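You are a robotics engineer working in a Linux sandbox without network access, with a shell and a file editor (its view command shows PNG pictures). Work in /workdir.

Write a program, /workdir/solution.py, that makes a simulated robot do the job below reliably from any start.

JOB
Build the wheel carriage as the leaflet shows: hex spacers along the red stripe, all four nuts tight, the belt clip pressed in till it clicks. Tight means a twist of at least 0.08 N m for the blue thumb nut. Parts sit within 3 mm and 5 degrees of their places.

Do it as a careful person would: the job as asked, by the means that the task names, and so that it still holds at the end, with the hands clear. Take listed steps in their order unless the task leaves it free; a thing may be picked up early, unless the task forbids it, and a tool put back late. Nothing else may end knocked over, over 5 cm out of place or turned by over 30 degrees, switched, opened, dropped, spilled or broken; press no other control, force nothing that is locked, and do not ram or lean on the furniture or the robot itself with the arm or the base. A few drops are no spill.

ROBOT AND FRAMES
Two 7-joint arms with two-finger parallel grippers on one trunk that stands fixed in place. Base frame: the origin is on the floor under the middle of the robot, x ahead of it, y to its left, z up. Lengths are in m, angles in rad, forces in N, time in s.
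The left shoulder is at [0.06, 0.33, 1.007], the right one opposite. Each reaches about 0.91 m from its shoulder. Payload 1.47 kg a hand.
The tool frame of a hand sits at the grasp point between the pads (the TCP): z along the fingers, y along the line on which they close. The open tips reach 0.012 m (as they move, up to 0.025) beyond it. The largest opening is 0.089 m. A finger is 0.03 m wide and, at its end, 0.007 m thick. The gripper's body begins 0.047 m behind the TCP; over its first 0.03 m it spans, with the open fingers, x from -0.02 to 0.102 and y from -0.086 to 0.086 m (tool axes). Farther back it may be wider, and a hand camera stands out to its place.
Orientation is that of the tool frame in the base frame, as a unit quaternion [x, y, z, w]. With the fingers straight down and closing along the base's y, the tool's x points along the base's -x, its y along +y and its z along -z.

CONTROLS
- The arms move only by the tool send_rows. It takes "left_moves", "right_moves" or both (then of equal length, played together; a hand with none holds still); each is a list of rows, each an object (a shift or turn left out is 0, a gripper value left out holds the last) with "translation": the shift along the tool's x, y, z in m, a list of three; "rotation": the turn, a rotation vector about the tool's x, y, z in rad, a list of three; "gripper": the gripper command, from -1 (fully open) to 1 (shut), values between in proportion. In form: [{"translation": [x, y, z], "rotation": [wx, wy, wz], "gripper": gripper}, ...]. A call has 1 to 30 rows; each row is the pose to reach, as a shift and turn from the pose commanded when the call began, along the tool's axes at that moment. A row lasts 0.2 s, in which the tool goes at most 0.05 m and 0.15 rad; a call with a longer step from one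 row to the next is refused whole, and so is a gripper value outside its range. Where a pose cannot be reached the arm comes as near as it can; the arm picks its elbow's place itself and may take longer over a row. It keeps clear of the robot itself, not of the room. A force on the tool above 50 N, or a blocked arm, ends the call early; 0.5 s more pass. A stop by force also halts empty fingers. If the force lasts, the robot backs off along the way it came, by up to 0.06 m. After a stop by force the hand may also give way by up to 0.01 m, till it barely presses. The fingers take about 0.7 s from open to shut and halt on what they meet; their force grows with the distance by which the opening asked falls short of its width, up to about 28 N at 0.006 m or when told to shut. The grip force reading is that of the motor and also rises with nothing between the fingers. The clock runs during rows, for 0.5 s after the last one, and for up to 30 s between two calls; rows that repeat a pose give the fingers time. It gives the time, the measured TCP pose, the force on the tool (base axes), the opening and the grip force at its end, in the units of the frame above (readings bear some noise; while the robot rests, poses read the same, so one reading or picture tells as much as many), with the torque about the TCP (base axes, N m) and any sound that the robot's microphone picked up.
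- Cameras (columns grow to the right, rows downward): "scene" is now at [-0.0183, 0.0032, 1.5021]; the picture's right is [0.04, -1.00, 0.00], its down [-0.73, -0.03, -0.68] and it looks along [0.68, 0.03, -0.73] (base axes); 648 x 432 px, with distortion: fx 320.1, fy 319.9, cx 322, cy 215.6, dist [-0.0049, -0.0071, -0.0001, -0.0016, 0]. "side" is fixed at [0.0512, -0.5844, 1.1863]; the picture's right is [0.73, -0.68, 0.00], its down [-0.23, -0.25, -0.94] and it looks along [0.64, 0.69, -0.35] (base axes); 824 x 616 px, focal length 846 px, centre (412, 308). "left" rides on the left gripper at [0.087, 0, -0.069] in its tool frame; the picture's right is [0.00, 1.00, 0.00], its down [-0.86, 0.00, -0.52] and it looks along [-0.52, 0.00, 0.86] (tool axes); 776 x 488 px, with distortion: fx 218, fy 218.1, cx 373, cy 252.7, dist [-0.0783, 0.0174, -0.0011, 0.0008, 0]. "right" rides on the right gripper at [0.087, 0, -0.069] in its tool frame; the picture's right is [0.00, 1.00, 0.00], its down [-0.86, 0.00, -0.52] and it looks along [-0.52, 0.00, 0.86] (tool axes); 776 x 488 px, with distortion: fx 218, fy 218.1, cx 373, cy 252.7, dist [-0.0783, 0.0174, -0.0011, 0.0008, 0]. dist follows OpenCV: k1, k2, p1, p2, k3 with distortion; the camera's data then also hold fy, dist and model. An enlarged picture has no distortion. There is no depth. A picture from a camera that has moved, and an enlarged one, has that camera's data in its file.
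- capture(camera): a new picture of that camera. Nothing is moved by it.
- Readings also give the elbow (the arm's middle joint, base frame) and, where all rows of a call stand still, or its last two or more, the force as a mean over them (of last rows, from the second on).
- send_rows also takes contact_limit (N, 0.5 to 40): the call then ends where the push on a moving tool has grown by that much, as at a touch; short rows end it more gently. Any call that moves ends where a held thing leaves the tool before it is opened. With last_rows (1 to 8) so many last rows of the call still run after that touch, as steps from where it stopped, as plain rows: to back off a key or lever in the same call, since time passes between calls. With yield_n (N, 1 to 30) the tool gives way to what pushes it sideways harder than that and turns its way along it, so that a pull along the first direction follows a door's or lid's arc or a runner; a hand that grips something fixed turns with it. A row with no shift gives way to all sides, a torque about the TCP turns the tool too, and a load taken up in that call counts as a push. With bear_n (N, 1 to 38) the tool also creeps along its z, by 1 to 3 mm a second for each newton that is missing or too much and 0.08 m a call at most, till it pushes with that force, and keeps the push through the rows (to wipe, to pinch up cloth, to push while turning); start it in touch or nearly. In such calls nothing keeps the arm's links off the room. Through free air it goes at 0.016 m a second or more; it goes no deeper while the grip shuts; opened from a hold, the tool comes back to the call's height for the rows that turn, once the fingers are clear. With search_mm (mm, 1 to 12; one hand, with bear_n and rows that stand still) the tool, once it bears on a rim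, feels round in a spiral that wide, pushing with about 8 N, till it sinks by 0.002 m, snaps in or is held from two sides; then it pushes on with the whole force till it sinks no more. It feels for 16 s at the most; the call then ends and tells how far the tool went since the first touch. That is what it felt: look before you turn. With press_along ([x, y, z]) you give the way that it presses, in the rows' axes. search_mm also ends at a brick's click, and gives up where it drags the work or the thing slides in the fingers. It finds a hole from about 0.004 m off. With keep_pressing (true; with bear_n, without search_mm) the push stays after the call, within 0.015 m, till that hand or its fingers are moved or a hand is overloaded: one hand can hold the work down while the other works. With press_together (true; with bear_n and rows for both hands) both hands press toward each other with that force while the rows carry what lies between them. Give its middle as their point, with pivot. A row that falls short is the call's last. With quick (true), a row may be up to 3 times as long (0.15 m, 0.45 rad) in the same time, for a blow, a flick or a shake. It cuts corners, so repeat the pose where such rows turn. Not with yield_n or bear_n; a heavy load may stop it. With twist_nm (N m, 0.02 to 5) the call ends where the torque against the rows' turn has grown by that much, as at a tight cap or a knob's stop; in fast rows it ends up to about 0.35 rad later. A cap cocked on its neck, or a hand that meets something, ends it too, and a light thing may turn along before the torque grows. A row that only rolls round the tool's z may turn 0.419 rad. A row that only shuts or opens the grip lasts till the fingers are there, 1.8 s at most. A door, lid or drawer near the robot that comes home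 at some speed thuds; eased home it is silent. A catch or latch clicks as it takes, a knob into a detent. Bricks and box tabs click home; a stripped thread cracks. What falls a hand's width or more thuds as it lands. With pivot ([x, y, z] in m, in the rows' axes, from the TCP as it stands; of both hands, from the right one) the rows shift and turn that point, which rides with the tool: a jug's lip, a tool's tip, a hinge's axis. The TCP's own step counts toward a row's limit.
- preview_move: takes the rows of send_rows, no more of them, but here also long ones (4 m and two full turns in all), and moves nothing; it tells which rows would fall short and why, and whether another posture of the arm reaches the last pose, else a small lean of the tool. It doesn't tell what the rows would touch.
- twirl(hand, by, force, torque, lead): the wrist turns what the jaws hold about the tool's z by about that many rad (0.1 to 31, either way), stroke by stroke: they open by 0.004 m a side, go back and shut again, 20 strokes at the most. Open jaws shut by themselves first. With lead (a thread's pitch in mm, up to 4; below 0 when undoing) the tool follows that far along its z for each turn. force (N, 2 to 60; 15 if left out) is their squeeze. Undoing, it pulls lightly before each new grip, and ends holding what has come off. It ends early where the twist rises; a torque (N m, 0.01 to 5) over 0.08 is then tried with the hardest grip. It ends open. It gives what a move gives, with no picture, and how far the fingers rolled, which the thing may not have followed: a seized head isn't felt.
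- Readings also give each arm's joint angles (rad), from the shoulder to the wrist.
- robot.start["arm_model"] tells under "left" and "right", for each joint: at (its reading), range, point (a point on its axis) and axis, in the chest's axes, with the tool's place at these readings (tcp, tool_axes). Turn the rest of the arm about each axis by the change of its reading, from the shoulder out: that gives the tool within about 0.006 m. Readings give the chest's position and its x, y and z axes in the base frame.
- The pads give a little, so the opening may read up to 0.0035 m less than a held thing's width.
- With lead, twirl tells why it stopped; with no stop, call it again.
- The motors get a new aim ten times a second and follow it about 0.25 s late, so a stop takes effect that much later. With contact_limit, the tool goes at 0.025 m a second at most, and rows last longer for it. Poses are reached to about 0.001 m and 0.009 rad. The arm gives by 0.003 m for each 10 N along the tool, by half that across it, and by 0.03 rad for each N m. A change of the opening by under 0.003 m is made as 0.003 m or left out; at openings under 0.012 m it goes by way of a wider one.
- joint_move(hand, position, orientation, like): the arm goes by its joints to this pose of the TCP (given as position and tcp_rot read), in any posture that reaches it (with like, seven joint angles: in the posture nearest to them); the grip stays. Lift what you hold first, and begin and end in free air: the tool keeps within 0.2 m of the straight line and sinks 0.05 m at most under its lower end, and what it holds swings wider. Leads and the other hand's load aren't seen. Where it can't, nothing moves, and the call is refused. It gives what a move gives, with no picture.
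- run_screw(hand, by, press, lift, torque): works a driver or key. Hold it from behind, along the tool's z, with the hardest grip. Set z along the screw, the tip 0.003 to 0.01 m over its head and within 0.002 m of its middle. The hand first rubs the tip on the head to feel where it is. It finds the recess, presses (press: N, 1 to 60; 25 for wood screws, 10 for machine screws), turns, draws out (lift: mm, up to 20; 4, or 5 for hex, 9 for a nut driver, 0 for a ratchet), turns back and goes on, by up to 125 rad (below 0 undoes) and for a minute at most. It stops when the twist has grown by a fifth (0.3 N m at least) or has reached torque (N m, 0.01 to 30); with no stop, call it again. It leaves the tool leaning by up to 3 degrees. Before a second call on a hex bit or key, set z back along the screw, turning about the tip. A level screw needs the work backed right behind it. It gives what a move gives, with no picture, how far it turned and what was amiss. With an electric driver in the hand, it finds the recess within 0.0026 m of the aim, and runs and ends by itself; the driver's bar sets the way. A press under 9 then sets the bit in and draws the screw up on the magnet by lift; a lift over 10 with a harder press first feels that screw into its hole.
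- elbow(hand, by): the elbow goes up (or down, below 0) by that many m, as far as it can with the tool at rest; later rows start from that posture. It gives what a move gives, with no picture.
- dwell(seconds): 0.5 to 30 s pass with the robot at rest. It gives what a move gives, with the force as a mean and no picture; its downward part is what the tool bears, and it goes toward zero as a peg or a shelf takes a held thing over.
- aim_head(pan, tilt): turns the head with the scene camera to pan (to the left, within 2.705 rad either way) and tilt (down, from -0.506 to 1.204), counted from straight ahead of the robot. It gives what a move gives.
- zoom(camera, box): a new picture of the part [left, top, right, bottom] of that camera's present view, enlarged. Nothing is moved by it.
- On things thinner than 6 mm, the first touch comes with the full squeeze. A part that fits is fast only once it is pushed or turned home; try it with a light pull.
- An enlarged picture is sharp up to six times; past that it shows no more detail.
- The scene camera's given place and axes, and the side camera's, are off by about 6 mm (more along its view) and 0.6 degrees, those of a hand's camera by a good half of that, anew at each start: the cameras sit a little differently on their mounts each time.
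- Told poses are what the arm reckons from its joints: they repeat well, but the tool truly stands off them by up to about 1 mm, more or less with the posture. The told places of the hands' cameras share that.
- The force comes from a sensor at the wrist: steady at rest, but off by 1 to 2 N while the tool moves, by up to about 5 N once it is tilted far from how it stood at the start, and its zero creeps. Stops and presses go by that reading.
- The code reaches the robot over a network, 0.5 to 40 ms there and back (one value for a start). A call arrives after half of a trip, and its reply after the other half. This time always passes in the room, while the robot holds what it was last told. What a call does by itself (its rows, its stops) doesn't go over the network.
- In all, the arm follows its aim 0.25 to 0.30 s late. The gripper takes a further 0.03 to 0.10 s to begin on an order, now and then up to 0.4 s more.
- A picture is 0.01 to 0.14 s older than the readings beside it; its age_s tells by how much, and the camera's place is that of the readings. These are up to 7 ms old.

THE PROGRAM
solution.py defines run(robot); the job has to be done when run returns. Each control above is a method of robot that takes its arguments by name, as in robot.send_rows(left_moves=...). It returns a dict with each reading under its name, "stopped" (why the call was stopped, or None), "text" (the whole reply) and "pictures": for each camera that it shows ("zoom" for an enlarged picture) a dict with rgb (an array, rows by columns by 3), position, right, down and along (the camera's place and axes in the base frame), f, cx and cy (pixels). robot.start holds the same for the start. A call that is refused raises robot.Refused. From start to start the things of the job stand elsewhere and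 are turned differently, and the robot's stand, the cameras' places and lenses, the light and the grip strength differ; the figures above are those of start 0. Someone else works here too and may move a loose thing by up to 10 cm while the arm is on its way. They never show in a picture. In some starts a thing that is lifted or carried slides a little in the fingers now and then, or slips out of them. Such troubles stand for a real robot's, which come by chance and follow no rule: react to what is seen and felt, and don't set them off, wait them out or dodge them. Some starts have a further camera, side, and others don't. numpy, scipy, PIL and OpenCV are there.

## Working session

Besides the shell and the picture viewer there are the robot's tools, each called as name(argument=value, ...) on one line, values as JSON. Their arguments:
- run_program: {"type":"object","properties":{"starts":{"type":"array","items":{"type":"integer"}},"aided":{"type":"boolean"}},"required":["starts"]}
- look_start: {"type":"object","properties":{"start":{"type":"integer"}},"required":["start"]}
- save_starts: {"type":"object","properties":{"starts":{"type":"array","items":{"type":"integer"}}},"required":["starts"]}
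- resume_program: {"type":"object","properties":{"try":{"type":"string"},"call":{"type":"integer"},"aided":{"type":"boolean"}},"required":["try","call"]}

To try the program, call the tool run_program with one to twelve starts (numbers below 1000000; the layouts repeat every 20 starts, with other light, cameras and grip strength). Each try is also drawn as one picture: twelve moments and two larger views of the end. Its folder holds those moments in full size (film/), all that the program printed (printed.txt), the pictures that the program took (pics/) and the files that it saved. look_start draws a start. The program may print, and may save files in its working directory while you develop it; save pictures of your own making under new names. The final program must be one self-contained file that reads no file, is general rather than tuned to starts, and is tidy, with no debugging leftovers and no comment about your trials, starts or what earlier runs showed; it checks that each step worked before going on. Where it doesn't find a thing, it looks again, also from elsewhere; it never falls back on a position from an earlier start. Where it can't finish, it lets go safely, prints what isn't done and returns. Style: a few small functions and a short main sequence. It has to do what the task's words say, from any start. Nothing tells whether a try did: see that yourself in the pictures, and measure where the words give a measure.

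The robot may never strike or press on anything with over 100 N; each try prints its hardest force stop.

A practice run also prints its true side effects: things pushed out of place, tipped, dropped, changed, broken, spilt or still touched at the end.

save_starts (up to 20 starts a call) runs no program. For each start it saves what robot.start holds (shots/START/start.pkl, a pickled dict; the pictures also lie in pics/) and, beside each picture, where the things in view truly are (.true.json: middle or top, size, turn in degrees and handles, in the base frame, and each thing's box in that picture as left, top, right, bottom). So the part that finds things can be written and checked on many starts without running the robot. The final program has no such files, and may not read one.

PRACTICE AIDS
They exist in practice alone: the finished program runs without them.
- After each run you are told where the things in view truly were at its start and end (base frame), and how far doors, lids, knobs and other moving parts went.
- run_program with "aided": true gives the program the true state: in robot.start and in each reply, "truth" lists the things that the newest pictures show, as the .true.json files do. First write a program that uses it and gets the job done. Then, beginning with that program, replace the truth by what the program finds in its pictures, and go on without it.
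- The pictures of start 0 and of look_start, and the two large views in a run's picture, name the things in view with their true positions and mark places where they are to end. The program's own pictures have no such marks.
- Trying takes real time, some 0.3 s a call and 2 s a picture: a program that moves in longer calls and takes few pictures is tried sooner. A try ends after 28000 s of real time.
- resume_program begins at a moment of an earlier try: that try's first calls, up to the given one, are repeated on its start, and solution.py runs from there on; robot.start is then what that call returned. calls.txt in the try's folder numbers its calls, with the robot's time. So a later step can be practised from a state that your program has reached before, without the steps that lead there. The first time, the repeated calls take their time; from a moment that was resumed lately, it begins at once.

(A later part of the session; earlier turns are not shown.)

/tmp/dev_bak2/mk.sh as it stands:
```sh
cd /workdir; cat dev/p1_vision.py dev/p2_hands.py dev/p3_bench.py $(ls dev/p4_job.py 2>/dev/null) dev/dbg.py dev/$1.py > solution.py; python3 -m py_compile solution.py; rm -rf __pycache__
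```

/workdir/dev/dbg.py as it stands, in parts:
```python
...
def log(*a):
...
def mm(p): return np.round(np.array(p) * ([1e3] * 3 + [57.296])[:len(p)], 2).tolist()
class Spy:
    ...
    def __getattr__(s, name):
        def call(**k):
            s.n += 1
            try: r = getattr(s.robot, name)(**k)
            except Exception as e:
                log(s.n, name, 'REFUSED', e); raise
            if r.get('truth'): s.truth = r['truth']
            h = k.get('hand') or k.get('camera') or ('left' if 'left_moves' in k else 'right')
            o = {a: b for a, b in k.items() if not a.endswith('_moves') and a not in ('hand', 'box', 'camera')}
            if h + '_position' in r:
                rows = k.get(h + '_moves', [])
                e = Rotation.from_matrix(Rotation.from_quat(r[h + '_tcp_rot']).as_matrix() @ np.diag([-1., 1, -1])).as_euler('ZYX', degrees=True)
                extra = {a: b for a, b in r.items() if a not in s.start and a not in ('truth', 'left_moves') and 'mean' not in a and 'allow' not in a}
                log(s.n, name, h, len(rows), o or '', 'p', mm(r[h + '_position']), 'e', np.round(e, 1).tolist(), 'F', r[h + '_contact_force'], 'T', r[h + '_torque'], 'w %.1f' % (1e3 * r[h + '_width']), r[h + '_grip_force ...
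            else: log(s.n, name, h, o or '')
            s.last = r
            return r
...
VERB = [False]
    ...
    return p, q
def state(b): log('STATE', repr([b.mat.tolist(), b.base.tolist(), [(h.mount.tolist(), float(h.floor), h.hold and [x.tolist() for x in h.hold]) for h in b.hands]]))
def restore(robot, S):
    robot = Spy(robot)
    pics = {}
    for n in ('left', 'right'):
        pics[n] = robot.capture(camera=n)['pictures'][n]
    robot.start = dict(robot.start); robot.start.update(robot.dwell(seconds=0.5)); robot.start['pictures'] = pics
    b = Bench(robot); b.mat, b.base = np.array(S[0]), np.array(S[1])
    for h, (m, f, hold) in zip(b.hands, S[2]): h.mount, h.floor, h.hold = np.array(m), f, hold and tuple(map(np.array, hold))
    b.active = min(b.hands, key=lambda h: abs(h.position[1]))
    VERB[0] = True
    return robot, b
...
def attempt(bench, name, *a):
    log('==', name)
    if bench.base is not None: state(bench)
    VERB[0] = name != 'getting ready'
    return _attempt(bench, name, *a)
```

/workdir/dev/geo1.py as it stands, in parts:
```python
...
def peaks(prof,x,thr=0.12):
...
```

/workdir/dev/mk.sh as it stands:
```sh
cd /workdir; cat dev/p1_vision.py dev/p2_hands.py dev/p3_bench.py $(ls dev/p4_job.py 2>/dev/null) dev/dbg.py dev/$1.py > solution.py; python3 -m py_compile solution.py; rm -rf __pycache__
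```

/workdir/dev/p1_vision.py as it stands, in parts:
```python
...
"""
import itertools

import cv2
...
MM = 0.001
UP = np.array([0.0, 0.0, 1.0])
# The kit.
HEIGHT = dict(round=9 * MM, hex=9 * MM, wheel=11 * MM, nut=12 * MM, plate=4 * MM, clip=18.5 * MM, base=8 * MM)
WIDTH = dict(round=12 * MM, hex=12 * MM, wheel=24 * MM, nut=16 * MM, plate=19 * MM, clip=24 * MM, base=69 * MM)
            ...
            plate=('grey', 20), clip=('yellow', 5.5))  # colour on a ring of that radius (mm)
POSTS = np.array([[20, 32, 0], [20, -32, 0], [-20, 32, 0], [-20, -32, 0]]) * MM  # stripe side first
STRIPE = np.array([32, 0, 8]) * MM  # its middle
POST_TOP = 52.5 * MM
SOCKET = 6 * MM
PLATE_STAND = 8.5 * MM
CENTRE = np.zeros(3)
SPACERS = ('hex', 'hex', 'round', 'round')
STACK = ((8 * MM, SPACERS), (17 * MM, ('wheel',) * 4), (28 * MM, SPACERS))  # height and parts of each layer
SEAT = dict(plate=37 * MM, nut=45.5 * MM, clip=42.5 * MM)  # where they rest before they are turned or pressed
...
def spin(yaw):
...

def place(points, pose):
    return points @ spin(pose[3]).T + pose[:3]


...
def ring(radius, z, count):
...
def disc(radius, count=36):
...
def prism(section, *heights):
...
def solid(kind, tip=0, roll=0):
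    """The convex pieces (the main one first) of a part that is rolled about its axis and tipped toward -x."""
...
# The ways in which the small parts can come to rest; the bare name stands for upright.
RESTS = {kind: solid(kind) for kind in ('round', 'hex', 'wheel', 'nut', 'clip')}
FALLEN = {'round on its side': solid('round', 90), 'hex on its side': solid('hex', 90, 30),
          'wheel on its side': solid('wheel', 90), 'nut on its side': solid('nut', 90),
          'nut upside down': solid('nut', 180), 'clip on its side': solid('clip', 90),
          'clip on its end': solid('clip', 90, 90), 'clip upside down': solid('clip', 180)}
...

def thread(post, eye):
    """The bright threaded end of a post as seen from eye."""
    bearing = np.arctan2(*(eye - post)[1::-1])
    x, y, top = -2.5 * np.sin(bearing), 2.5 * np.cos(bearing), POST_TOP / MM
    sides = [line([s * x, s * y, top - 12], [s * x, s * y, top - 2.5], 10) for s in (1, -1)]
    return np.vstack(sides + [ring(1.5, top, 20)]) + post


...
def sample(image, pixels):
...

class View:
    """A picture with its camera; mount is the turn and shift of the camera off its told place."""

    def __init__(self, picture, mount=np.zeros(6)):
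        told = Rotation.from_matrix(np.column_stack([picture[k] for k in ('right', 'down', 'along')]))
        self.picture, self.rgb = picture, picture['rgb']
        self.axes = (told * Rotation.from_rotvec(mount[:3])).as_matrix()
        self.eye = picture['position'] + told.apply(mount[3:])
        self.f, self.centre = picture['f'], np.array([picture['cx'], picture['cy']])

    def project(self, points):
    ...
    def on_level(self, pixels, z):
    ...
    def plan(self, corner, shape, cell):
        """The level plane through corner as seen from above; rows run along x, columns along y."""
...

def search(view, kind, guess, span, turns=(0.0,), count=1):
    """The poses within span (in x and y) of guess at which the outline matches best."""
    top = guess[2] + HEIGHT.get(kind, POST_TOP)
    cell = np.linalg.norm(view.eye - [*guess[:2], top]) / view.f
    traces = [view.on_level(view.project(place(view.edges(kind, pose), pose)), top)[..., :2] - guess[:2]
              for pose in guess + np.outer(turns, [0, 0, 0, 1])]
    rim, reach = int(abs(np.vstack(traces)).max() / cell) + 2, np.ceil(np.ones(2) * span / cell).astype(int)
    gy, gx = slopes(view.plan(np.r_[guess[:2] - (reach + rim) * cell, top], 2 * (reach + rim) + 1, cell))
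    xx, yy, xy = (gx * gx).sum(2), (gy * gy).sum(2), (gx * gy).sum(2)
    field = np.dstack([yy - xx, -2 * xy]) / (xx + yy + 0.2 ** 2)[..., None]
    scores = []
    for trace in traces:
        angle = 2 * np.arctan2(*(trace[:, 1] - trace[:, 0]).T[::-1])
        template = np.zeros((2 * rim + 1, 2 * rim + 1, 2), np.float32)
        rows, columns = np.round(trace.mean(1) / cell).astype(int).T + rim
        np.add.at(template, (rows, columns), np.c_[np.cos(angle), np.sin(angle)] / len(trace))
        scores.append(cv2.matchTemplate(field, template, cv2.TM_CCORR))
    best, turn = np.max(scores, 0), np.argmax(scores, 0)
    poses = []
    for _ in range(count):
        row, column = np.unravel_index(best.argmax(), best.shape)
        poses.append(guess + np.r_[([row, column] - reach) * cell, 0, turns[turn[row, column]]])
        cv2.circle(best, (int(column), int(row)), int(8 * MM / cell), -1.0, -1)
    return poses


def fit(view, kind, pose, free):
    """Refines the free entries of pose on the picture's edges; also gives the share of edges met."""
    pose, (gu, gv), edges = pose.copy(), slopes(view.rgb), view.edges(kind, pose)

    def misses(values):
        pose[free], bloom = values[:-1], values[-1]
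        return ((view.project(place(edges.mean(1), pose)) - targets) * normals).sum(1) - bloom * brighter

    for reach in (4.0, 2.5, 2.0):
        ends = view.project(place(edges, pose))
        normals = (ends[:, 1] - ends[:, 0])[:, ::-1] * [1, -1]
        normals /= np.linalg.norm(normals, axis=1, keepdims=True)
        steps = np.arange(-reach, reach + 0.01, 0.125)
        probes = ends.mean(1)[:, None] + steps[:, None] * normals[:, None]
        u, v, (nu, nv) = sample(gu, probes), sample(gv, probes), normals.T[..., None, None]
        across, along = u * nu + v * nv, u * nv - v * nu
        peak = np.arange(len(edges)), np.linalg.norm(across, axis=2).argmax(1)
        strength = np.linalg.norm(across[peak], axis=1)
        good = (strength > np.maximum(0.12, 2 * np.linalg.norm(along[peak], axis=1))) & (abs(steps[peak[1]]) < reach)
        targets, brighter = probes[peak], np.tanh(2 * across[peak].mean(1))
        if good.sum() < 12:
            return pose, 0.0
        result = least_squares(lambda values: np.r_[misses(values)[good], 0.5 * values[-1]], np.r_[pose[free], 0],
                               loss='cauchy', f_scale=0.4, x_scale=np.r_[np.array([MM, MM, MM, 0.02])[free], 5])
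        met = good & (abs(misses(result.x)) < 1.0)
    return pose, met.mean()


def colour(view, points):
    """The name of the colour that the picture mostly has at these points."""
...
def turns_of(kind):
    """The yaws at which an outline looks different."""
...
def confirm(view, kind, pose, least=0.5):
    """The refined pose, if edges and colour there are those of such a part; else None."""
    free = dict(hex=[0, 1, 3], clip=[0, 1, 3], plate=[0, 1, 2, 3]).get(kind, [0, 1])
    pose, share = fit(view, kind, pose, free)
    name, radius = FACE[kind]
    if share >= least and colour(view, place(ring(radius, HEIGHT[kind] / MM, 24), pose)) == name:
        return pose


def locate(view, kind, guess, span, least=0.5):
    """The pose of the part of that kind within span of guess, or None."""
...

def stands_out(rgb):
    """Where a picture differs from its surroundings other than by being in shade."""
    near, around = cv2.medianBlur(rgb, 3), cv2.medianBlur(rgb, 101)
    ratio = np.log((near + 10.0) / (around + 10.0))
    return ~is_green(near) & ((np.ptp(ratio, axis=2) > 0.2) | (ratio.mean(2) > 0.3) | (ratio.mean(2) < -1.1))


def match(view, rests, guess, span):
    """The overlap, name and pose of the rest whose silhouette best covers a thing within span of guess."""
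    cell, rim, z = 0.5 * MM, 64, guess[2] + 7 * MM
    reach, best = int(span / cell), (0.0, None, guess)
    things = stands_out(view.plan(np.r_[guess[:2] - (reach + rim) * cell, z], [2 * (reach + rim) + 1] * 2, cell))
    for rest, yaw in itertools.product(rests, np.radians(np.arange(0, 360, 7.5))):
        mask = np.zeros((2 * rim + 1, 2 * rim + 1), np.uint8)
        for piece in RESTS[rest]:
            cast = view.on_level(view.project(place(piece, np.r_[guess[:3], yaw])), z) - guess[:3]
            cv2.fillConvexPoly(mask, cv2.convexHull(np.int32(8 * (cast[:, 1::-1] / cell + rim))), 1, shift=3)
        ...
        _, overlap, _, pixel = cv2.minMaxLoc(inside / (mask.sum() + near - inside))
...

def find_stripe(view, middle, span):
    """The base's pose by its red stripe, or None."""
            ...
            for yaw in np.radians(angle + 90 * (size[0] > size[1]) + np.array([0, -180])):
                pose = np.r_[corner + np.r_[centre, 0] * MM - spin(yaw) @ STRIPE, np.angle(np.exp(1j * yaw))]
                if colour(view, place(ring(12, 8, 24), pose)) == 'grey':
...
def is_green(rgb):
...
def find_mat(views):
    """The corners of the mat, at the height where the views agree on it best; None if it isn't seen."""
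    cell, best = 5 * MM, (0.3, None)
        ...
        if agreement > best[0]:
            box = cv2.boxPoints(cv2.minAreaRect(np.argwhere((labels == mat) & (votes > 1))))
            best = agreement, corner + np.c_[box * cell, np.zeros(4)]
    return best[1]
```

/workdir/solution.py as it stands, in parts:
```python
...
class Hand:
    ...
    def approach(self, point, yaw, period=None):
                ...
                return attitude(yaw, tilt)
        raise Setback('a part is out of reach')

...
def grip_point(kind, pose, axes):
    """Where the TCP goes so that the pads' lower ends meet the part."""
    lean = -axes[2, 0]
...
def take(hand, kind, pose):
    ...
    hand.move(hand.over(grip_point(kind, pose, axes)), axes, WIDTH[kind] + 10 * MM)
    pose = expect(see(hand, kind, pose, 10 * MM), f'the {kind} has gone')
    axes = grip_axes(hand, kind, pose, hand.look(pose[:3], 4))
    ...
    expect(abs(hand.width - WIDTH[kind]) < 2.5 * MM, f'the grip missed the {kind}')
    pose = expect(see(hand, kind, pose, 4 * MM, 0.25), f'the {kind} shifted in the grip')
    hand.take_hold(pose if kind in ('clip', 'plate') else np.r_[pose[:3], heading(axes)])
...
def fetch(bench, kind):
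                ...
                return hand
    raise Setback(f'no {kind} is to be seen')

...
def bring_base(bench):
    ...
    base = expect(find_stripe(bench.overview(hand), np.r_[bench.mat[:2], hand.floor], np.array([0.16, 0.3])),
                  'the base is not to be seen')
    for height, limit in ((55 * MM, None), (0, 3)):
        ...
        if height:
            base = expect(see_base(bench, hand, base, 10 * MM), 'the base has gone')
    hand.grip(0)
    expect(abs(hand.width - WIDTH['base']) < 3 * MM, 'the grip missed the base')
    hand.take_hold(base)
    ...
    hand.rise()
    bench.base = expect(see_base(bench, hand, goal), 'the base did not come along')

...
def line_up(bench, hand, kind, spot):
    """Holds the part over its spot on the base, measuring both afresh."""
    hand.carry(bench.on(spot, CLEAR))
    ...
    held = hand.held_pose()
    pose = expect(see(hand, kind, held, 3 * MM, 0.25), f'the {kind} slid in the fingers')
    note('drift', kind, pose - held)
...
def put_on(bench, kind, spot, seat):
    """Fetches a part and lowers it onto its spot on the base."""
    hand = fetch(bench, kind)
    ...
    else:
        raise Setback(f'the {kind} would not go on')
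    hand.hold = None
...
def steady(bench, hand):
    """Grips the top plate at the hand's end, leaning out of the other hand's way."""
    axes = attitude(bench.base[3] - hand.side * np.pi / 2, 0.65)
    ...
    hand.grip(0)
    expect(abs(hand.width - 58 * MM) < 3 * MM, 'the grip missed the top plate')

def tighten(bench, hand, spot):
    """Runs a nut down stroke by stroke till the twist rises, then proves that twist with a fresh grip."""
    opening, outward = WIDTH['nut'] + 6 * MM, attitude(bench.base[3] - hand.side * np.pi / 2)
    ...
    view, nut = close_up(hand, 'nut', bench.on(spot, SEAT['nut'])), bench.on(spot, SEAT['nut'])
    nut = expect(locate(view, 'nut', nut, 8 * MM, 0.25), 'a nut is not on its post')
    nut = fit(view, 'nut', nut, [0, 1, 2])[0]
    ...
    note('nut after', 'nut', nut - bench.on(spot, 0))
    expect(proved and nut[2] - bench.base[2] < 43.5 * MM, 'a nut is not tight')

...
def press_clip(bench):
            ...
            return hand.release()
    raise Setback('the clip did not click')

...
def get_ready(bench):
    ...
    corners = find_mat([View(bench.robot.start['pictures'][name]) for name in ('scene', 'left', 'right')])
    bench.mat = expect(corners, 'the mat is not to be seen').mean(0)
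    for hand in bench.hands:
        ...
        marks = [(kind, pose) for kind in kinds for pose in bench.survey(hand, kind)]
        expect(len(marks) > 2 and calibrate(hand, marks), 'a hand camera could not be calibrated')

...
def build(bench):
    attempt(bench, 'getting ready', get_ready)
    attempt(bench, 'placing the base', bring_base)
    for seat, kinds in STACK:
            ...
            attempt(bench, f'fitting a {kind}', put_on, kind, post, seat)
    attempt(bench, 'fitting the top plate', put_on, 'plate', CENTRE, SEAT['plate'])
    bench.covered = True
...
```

View /workdir/dev/m.png

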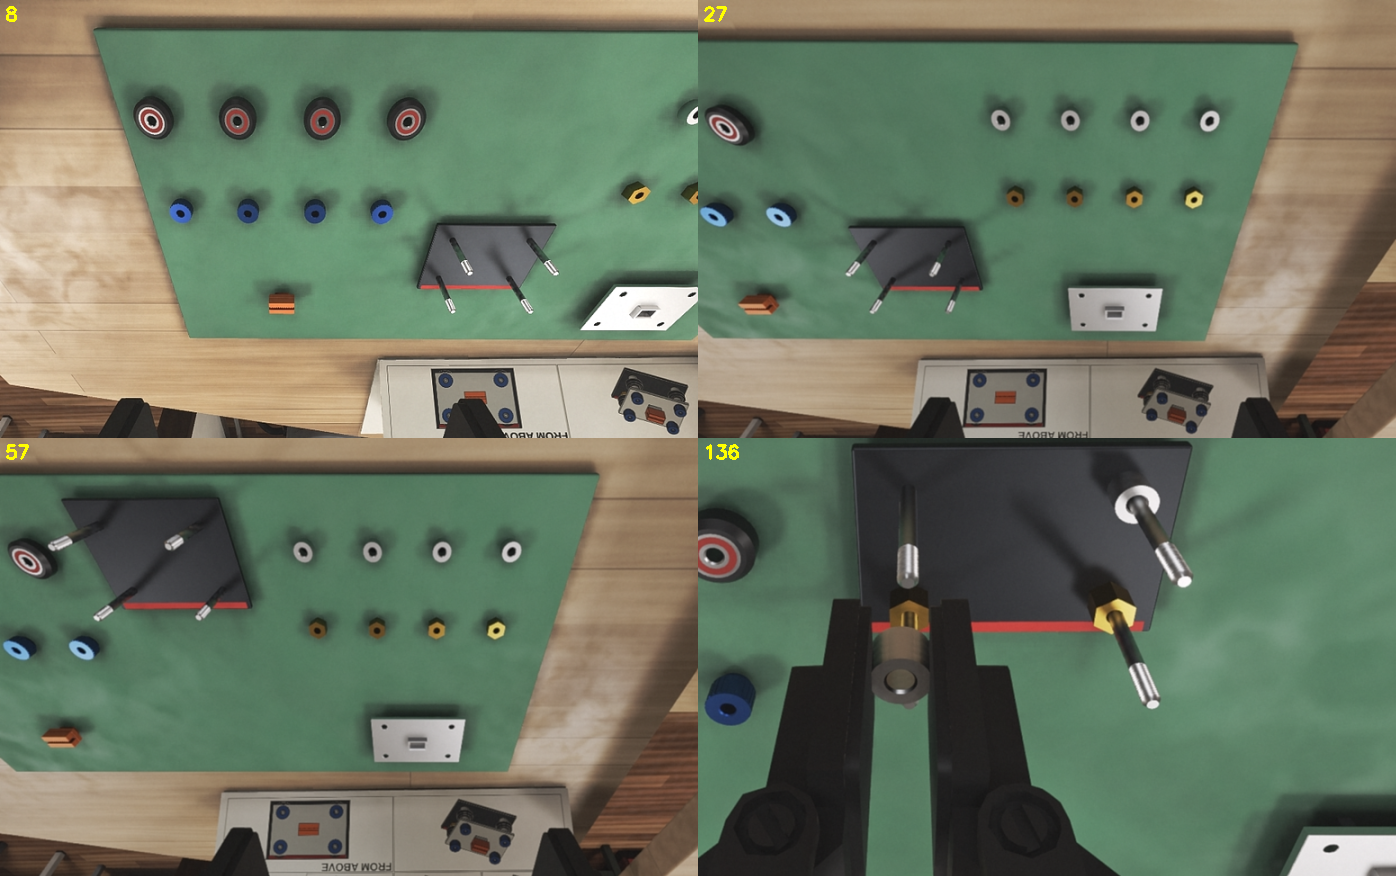

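```bash
cd /workdir; cp -r dev /tmp/dev_bak3; python3 - <<'E'
s=open('dev/p1_vision.py').read()
s=s.replace("import itertools\n","from contextlib import suppress\n")
s=s.replace("""RESTS = {kind: solid(kind) for kind in ('round', 'hex', 'wheel', 'nut', 'clip')}""","""RESTS = {kind: solid(kind) for kind in ('round', 'hex', 'wheel', 'clip')}""")
s=s.replace("""def place(points, pose):""","""def wrap(angle, period=2 * np.pi):
    return (angle + period / 2) % period - period / 2


def place(points, pose):""")
s=s.replace("""class View:
""","""def camera_axes(picture):
    return np.column_stack([picture[k] for k in ('right', 'down', 'along')])


class View:
""")
s=s.replace("""Rotation.from_matrix(np.column_stack([picture[k] for k in ('right', 'down', 'along')]))
        self.picture""","""Rotation.from_matrix(camera_axes(picture))
        self.picture""")
s=s.replace("""def search(view, kind, guess, span, turns=(0.0,), count=1):""",'''def peaks(scores, cell, count):
    """Yields the score, layer and offset from the middle of the highest separate peaks in a stack of maps."""
    best, layer = np.max(scores, 0), np.argmax(scores, 0)
    for _ in range(count):
        row, column = np.unravel_index(best.argmax(), best.shape)
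        yield best[row, column], layer[row, column], ([row, column] - np.array(best.shape) // 2) * cell
        cv2.circle(best, (int(column), int(row)), int(8 * MM / cell), -1.0, -1)


def search(view, kind, guess, span, turns=(0.0,), count=1):''')
a=s.index("    best, turn = np.max(scores, 0), np.argmax(scores, 0)"); b=s.index("def fit(")
s=s[:a]+"    return [guess + np.r_[offset, 0, turns[turn]] for _, turn, offset in peaks(scores, cell, count)]\n\n\n"+s[b:]
s=s.replace("""    if share >= least and colour(view, place(ring(radius, HEIGHT[kind] / MM, 24), pose)) == name:
        return pose""","""    if share > 0.85 or (share >= least and colour(view, place(ring(radius, HEIGHT[kind] / MM, 24), pose)) == name):
        return pose""")
a=s.index("def match("); b=s.index("def find_stripe")
s=s[:a]+'''def match(views, kind, guess, span, count=1):
    """The overlaps, rests and poses at which a part's silhouette best covers things within span of guess."""
    cell, rim, level = 0.5 * MM, 64, guess[2] + 7 * MM
    half = int(span / cell) + rim
    options = [(rest, yaw) for rest in RESTS if rest.startswith(kind) for yaw in np.radians(np.arange(0, 360, 7.5))]
    scores = np.zeros((len(options), 2 * (half - rim) + 1, 2 * (half - rim) + 1), np.float32)
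    for view in views:
        things = np.uint8(stands_out(view.plan(np.r_[guess[:2] - half * cell, level], [2 * half + 1] * 2, cell)))
        for score, (rest, yaw) in zip(scores, options):
            mask = np.zeros((2 * rim + 1, 2 * rim + 1), np.uint8)
            for piece in RESTS[rest]:
                cast = view.on_level(view.project(place(piece, np.r_[guess[:3], yaw])), level) - guess[:3]
                cv2.fillConvexPoly(mask, cv2.convexHull(np.int32(8 * (cast[:, 1::-1] / cell + rim))), 1, shift=3)
            inside, near = [cv2.matchTemplate(things, m, cv2.TM_CCORR) for m in (mask, cv2.dilate(mask, np.ones((13, 13))))]
            score += inside / (mask.sum() + near - inside) / len(views)
    return [(score, options[i][0], np.r_[guess[:2] + offset, guess[2], options[i][1]])
            for score, i, offset in peaks(scores, cell, count)]


'''+s[b:]
s=s.replace("np.angle(np.exp(1j * yaw))]","wrap(yaw)]")
s=s.replace("""            box = cv2.boxPoints(cv2.minAreaRect(np.argwhere((labels == mat) & (votes > 1))))
            best = agreement, corner + np.c_[box * cell, np.zeros(4)]""","""            middle = cv2.minAreaRect(np.argwhere((labels == mat) & (votes > 1)))[0]
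            best = agreement, corner + np.r_[middle, 0] * cell""")
s=s.replace('"""The corners of the mat, at the height','"""The middle of the mat, at the height')
s=s.replace("""POSTS = np.array""","""UPRIGHT = dict(round=0.6, hex=0.7, wheel=0.7, nut=0.58, plate=0.65, clip=0.75)  # share of edges met from close by
POSTS = np.array""",1)
s=s.replace("""PLATE_STAND = 8.5 * MM
""","""PLATE_STAND = 8.5 * MM
MAT = 3 * MM
""")
open('dev/p1_vision.py','w').write(s)
E
cat > dev/p2_hands.py <<'E'


# ---------------------------------------------------------------- hands

TIP = 25 * MM  # how far the fingertips reach beyond the TCP at small openings
FULL_OPENING = 88.8 * MM
WRIST = 0.247  # from the TCP back to the wrist joint
REACH = 0.715  # from the shoulder out to the wrist
ELBOW_UP = [-0.2, 0.4, 0.4, 1.8, -0.15, 1.1, -2.8]
CLEAR = 75 * MM  # height over the mat at which fingertips and loads pass over the work
STROKE = 3.65  # one stroke on a nut, in rad
PUSH = 2 * MM  # how far the hand leads a nut down during a stroke
TWIST = 0.13  # N m
NUDGES = np.array([[0, 0, 0], [1, 0, 0], [-1, 0, 0], [0, 1, 0], [0, -1, 0], [2, 0, 0], [-2, 0, 0]]) * MM
TRIES = 8


class Setback(Exception):
    """A step that did not work."""


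def expect(result, otherwise):
    if result is None or (isinstance(result, (bool, np.bool_)) and not result):
        raise Setback(otherwise)
    return result


def attitude(yaw, tilt=0.0):
    """Tool axes with the fingers down and leaning toward yaw by tilt; they close along the turned y."""
    return Rotation.from_euler('ZY', [yaw, -tilt]).as_matrix() @ np.diag([-1.0, 1.0, -1.0])


def heading(axes):
    return np.arctan2(-axes[0, 1], axes[1, 1])


def lean(axes):
    return -np.arcsin(axes[2, 0])


def command(opening):
    return float(np.clip(1 - 2 * opening / FULL_OPENING, -1, 1))


class Hand:
    """One arm with its gripper and camera."""

    def __init__(self, robot, name):
        self.robot, self.name, self.side = robot, name, 1 if name == 'left' else -1
        self.shoulder = np.array(robot.start['chest position']) + [0.06, 0.33 * self.side, 0]
        self.floor, self.hold, self.heard, self.mat_view, self.balked = 0.0, None, None, None, []
        self.read(robot.start)
        picture = robot.start['pictures'][name]
        self.mount = np.zeros(6)
        self.camera = self.axes.T @ (picture['position'] - self.position), self.axes.T @ camera_axes(picture)

    def read(self, reply):
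        self.position = np.array(reply[self.name + '_position'])
        self.axes = Rotation.from_quat(reply[self.name + '_tcp_rot']).as_matrix()
        self.width, self.joints = reply[self.name + '_width'], reply[self.name + '_joint angles']
        self.heard = reply.get('heard') or self.heard

    def call(self, control, **arguments):
        try:
            reply = getattr(self.robot, control)(**arguments)
        except self.robot.Refused as refusal:
            raise Setback(f'the robot refused a move ({refusal})') from refusal
        self.read(reply)
        if self.hold is not None and self.width < 4 * MM:
            self.hold = None
            raise Setback('a part slipped out of the fingers')
        return reply

    def send(self, rows, **options):
        return self.call('send_rows', **{self.name + '_moves': rows}, **options)

    def bearing(self, point):
        return np.arctan2(*(point[:2] - self.shoulder[:2])[::-1])

    def outward(self, point):
        """The heading over point at which the wrist has nearly its whole turn ahead of it."""
        return self.bearing(point) + 0.1 * self.side

    def swing(self, position, axes):
        """How far the heading turns on the way to a pose, going round the side that the wrist allows."""
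        wrist = (self.side * (heading(axes) - self.bearing(position)) + 0.3) % (2 * np.pi) - 3.3
        roughly = self.side * (wrist - self.joints[6]) + self.bearing(position) - self.bearing(self.position)
        return roughly + wrap(heading(axes) - heading(self.axes) - roughly)

    def move(self, position, axes=None, opening=None, step=0.04, touch=None):
        """Goes in a straight line, easing in and out; with touch (N) it may end at a contact. Gives if it arrived."""
        swing, goal = (0, self.axes) if axes is None else (self.swing(position, axes), axes)
        shift = self.axes.T @ (position - self.position)
        turn = Rotation.from_matrix(self.axes.T @ goal).as_rotvec()
        count = int(1.6 * max(np.linalg.norm(shift) / step, max(np.linalg.norm(turn), abs(swing)) / 0.14)) + 2
        if count > 28:
            halfway = attitude(heading(self.axes) + swing / 2, (lean(self.axes) + lean(goal)) / 2)
            return (self.move((position + self.position) / 2, None if axes is None else halfway, opening, step, touch)
                    and self.move(position, axes, opening, step, touch))
        shares = np.sin(np.pi / 2 * np.minimum(np.arange(1, count + 3) / count, 1)) ** 2
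        grip = {} if opening is None else dict(gripper=command(opening))
        rows = [dict(translation=(shift * share).tolist(), rotation=(turn * share).tolist(), **grip) for share in shares]
        self.send(rows, **(dict(contact_limit=touch) if touch else {}))
        arrived = np.linalg.norm(self.position - position) < 4 * MM
        return arrived if touch else expect(arrived, 'the arm did not get to its place')

    def roll(self, angle, push=0.0, opening=None, step=0.41, **options):
        """Sets the opening, shifts by push along the fingers and rolls about them; gives if it was stopped."""
        count = int(abs(angle) / step) + 1
        rows = [dict(translation=[0, 0, push], rotation=[0, 0, angle * i / count]) for i in range(count + 1)]
        return bool(self.send(([] if opening is None else [dict(gripper=command(opening))]) + rows, **options)['stopped'])

    def raise_elbow(self, position, axes):
        """Goes to a pose in free air in the posture that keeps the elbow up, away from the room."""
        self.call('joint_move', hand=self.name, position=position.tolist(),
                  orientation=Rotation.from_matrix(axes).as_quat().tolist(), like=ELBOW_UP)
        expect(np.linalg.norm(self.position - position) < 0.01, 'the arm did not get to its place')

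    def grip(self, opening):
        self.send([dict(gripper=command(opening))])

    def over(self, point):
        """The TCP's place at passing height over point."""
        return np.r_[point[:2], self.floor + CLEAR + TIP]

    def rise(self):
        if self.over(self.position)[2] > self.position[2] + 2 * MM:
            self.move(self.over(self.position), step=0.015)

    def release(self):
        """Opens a little and rises."""
        self.hold = None
        self.grip(self.width + 7 * MM)
        self.rise()

    def look(self, point, zoom):
        """An enlarged picture around point; the tool's pose is taken anew from the camera's."""
        (offset, turn), lens = self.camera, self.robot.start['pictures'][self.name]
        right, down, along = (self.axes @ turn).T
        told = dict(lens, position=self.position + self.axes @ offset, right=right, down=down, along=along)
        size = np.array(lens['rgb'].shape[1::-1])
        corner = np.clip(View(told, self.mount).project(point) - size / zoom / 2, 0, size - size / zoom)
        reply = self.robot.zoom(camera=self.name, box=[*corner.tolist(), *(corner + size / zoom).tolist()])
        picture = reply['pictures']['zoom']
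        self.axes = Rotation.from_matrix(camera_axes(picture) @ turn.T).as_matrix()
        self.position = picture['position'] - self.axes @ offset
        return View(picture, self.mount)

    def approach(self, point, yaw, period=None):
        """The most upright axes, turned to yaw as far as the wrist lets, that bring the tips over point; or None."""
        short = self.side * (self.outward(point) - yaw)
        if period:
            yaw += self.side * period * np.ceil((short - 0.05) / period)
        else:
            yaw += self.side * max(short, 0)
        for tilt in np.arange(0, 0.51, 0.02):
            wrist = point + CLEAR * UP - (WRIST + TIP) * attitude(yaw, tilt)[:, 2]
            if np.linalg.norm(wrist - self.shoulder) < REACH:
                return attitude(yaw, tilt)

    def take_hold(self, pose):
        """Notes that a part at pose now rides with the tool."""
        self.hold = self.axes.T @ (pose[:3] - self.position), self.axes.T @ spin(pose[3])

    def held_pose(self):
        offset, turn = self.hold
        return np.r_[self.position + self.axes @ offset, heading(self.axes @ turn)]

    def carry(self, pose, step=0.015, touch=None):
        """Brings the held part to pose."""
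        offset, turn = self.hold
        axes = spin(pose[3]) @ turn.T
        return self.move(pose[:3] - axes @ offset, axes, step=step, touch=touch)
E
cat > dev/p3_bench.py <<'E'


# ---------------------------------------------------------------- the bench

def calibrate(hand, marks):
    """Finds how the camera sits on the hand, and the mat's height, by viewing the same parts from several sides."""
    kinds, poses = [kind for kind, _ in marks], np.array([pose for _, pose in marks])
    middle, tops, sightings = np.median(poses[:, :3], 0), np.array([HEIGHT[kind] for kind in kinds]), []
    first = np.r_[hand.mount, middle[2], poses[:, :2].ravel()]
    doubt = np.r_[[0.01] * 3, [5 * MM] * 3, 10 * MM, [20 * MM] * (2 * len(poses))]

    def misses(values):
        spots = values[7:].reshape(-1, 2)
        seen = [View(picture, values[:6]).on_level(pixels, values[6] + tops[which, None])[:, :2] - spots[which]
                for picture, which, pixels in sightings]
        return np.r_[np.concatenate(seen).ravel() / (0.2 * MM), (values - first) / doubt]

    values = first
    for yaw, tilt, height in ((0.1, 0, 0.18), (0.1, 0, 0.08), (0.8, 0, 0.1), (1.6, 0, 0.1), (1.6, 0.35, 0.1),
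                              (0.1, 0.4, 0.08), (0.1, -0.2, 0.12)):
        hand.move(middle + height * UP, attitude(hand.side * yaw, tilt))
        view = hand.look(middle, 1.4 + 9 * height)
        found = [locate(view, kind, pose, 15 * MM, 0.4) for kind, pose in zip(kinds, poses)]
        which = [i for i, pose in enumerate(found) if pose is not None]
        if which:
            sightings.append((view.picture, which, view.project(np.array([found[i][:3] + tops[i] * UP for i in which]))))
            values = least_squares(misses, values, loss='soft_l1', x_scale=doubt).x
            hand.mount, poses[:, 2], poses[:, :2] = values[:6], values[6], values[7:].reshape(-1, 2)
    hand.floor = values[6]
    return len(sightings) >= 5 and np.median(abs(misses(values))) < 2


class Bench:
    """The two hands and what they know about the mat and the base."""

    def __init__(self, robot):
        self.left, self.right = self.hands = [Hand(robot, name) for name in ('left', 'right')]
        self.robot, self.covered, self.upset = robot, False, False
        self.mat = self.base = self.active = None

    def use(self, hand):
        """Makes room for hand."""
        if self.active not in (None, hand):
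            self.park(self.active)
        self.active = hand
        return hand

    def hover(self, hand, offset, axes):
        """Goes to a place high over the hand's side of the mat; wide turns are made only there."""
        position = self.mat + np.array(offset) * [1, hand.side, 1]
        if np.linalg.norm(hand.position - position) < 2 * MM and np.allclose(hand.axes, axes, atol=0.02):
            return
        with suppress(Setback):
            hand.rise()
            if abs(hand.swing(position, axes)) > 1.6:
                hand.move(position)
            hand.move(position, axes, FULL_OPENING)
        if abs(hand.joints[2] - ELBOW_UP[2]) > 0.3 or np.linalg.norm(hand.position - position) > 0.01:
            hand.raise_elbow(position, axes)

    def park(self, hand, yaw=0.1):
        self.hover(hand, [-0.14, 0.25, 0.22], attitude(yaw * hand.side))

    def look_down(self, hand, point, zoom):
        """A picture of point from high over the mat."""
        self.hover(self.use(hand), [-0.06, 0.16, 0.22], attitude(0.0, 0.26))
        return hand.look(point, zoom)

    def overview(self, hand):
        hand.mat_view = self.look_down(hand, self.mat + [0, 0.12 * hand.side, 0], 2)
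        return hand.mat_view

    def survey(self, hand, kind):
        """The upright parts of that kind on the hand's side of the mat."""
        middle = np.r_[self.mat[:2] + [0, 0.12 * hand.side], hand.floor + PLATE_STAND * (kind == 'plate'), 0]
        return upright_parts(self.overview(hand), kind, middle, np.array([0.16, 0.2]), 16)

    def clearing(self, hand):
        """A pose on the barest mat within the hand's easy reach."""
        cell = 2 * MM
        corner = np.r_[self.mat[:2] + [-0.15, 0.2 * hand.side - 0.1], hand.floor]
        room = cv2.distanceTransform(np.uint8(is_green(hand.mat_view.plan(corner, (120, 101), cell))), cv2.DIST_L2, 5)
        window = room[30:91, 35:66]
        point = corner + np.r_[np.array(np.unravel_index(window.argmax(), window.shape)) + [30, 35], 0] * cell
        return np.r_[point, hand.outward(point)]

    def on(self, spot, height):
        """The pose at that spot of the base, that high over the mat."""
        return np.r_[place(spot + height * UP, self.base), self.base[3]]

    def on_base(self, pose, margin=0.0):
        return (abs(spin(-self.base[3]) @ (pose[:3] - self.base[:3]))[:2] < BASE_HALF + margin).all()

    def off_posts(self, points):
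        """How far points are from the nearest post."""
        return np.linalg.norm(points[..., None, :2] - place(POSTS, self.base)[:, :2], axis=-1).min(-1)
E
python3 - <<'E'
s=open('/workdir/dev/p1_vision.py').read()
s=s.replace("""def stands_out(rgb):""",'''def upright_parts(view, kind, middle, span, count):
    """The poses of the upright parts of that kind within span of middle."""
    poses = []
    for guess in search(view, kind, middle, span, turns_of(kind), count):
        pose = confirm(view, kind, guess, 0.4)
        if pose is not None and all(np.linalg.norm(pose[:2] - other[:2]) > 0.9 * WIDTH[kind] for other in poses):
            poses.append(pose)
    return poses


def stands_out(rgb):''')
s=s.replace("STRIPE = ","BASE_HALF = np.array([34, 48]) * MM\nSTRIPE = ",1)
open('/workdir/dev/p1_vision.py','w').write(s)
E
cat > dev/p4_job.py <<'E'


# ---------------------------------------------------------------- finding parts

def close_up(hand, kind, pose):
    return hand.look(pose[:3] + HEIGHT[kind] * UP, 3.2 if kind == 'plate' else 6)


def see(hand, kind, pose, span, least=0.5):
    return locate(close_up(hand, kind, pose), kind, pose, span, least)


def suspects(view, kind, middle, span):
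    """Scores and poses of the things within span of middle that may be a part of that kind, in any rest."""
    found = [(1.0, pose) for pose in upright_parts(view, kind, middle, span, 6)]
    for overlap, _, pose in match([view], kind, middle, span, 6) if kind != 'plate' else []:
        if overlap > 0.5 and all(locate(view, other, pose, 5 * MM) is None for other in UPRIGHT if other not in (kind, 'plate')):
            found.append((overlap, pose))
    return found


def strays(bench, hand, kind):
    """The places of loose parts of that kind that lie on the carriage."""
    level = POST_TOP if kind == 'plate' else SEAT['plate'] + HEIGHT['plate'] if bench.covered else HEIGHT['base']
    hand.move(bench.on(CENTRE, CLEAR + TIP)[:3] + [0.07, 0, 0.02], attitude(0.0), FULL_OPENING)
    found = suspects(hand.look(bench.on(CENTRE, level)[:3], 3), kind, bench.on(CENTRE, level), 0.05)
    return [pose for _, pose in sorted(found, key=lambda item: -item[0])
            if bench.on_base(pose, 5 * MM) and (kind == 'plate' or bench.off_posts(pose) > 9 * MM)]


def comb(bench, hand, kind):
    """Scores and poses of all that may be such a part on the hand's side of the table, viewed patch by patch."""
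    found = []
    for x in np.arange(-0.16, 0.17, 0.08):
        for y in np.arange(0, 0.33, 0.08):
            middle = np.r_[bench.mat[:2] + [x, y * hand.side], hand.floor, 0]
            found += suspects(bench.look_down(hand, middle[:3], 6), kind, middle, 0.043)
    return [(score, hand, pose) for score, pose in found if not bench.on_base(pose)]


def sightings(bench, kind):
    """Yields a hand and a place for each thing that may be a loose part of that kind, the likeliest first."""
    hands = bench.hands if kind in ('round', 'hex', 'plate') else bench.hands[::-1]
    if bench.upset:
        yield from [(bench.active, pose) for pose in strays(bench, bench.active, kind)]
    for hand in hands * 2:
        poses = [pose for pose in bench.survey(hand, kind) if not bench.on_base(pose)]
        for pose in sorted(poses, key=lambda pose: np.linalg.norm(pose[:2] - bench.base[:2])):
            if kind != 'plate':
                pose = locate(bench.look_down(hand, pose[:3], 6), kind, pose, 4 * MM)
            if pose is not None:
                yield hand, pose
    if kind != 'plate':
        found = sorted([item for hand in hands[::-1] for item in comb(bench, hand, kind)], key=lambda item: -item[0])
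        yield from [item[1:] for item in found[:6]]


def examine(bench, hand, kind, guess):
    """Goes over a sighting; gives the rest and pose of the part there, or None."""
    axes = hand.approach(guess[:3], guess[3], SYMMETRY[kind]) if kind in SYMMETRY else None
    axes = hand.approach(guess[:3], hand.outward(guess)) if axes is None else axes
    if axes is None:
        return None
    hand.move(hand.over(grip_point(kind, guess, axes)), axes, WIDTH[kind] + 10 * MM)
    views = [close_up(hand, kind, guess)]
    if kind == 'plate':
        return examine_plate(views[0], guess)
    if guess[2] < hand.floor + MAT:
        on_mat = colour(views[0], place(ring(WIDTH[kind] / MM / 2 + 8, 0, 24), guess)) == 'green'
        guess = np.r_[guess[:2], hand.floor - MAT * (not on_mat), guess[3]]
    for shift in (None, [-0.02, 0.1 * hand.side, 0]):
        if shift:
            hand.move(hand.position + shift)
            views.append(close_up(hand, kind, guess))
        pose = locate(views[-1], kind, guess, 12 * MM, UPRIGHT[kind])
        if pose is not None:
            return kind, pose
    overlap, rest, pose = match(views, kind, guess, 15 * MM)[0]
    note('match', (rest, round(overlap, 2)), pose)
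    return (rest, pose) if overlap > 0.55 else None


def examine_plate(view, guess):
    """The rest and pose of the top plate near guess, or None."""
    pose, share = fit(view, 'plate', search(view, 'plate', guess, 10 * MM, turns_of('plate'))[0], [0, 1, 2, 3])
    if share > 0.2:
        return ('plate', pose) if share > UPRIGHT['plate'] else ('plate askew', pose)


# ---------------------------------------------------------------- taking parts

def crowding(bench, view, rest, pose, yaw):
    """How far the fingers' footprints beside a part are from being bare mat, clear of the posts."""
    x, y = np.mgrid[-17:18:2, 0:19:2].reshape(2, -1) * MM
    y = np.r_[y + WIDTH[rest] / 2, -y - WIDTH[rest] / 2]
    points = place(np.c_[np.r_[x, x], y, 0 * y], np.r_[pose[:3], yaw])
    pixels = view.project(points)
    hull = cv2.convexHull(view.project(place(prism(disc(WIDTH[rest] / 2 + MM), 0, HEIGHT[rest]), pose)).astype(np.float32))
    beside = [cv2.pointPolygonTest(hull, pixel.tolist(), False) < 0 for pixel in pixels]
    covered = beside & ~is_green(sample(cv2.blur(view.rgb, (5, 5)), pixels[None])[0])
    return np.mean(covered) + 3 * np.mean(bench.off_posts(points) < 13 * MM)


def roomy_axes(bench, hand, rest, pose):
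    """Tool axes for gripping a part, turned so that the fingers have room beside it."""
    period = SYMMETRY.get(rest, np.pi / 2 if rest in FALLEN else np.pi / 12)
    first = pose[3] if rest in SYMMETRY or rest in FALLEN else hand.outward(pose)
    first = heading(expect(hand.approach(pose[:3], first, period), 'a part is out of reach'))
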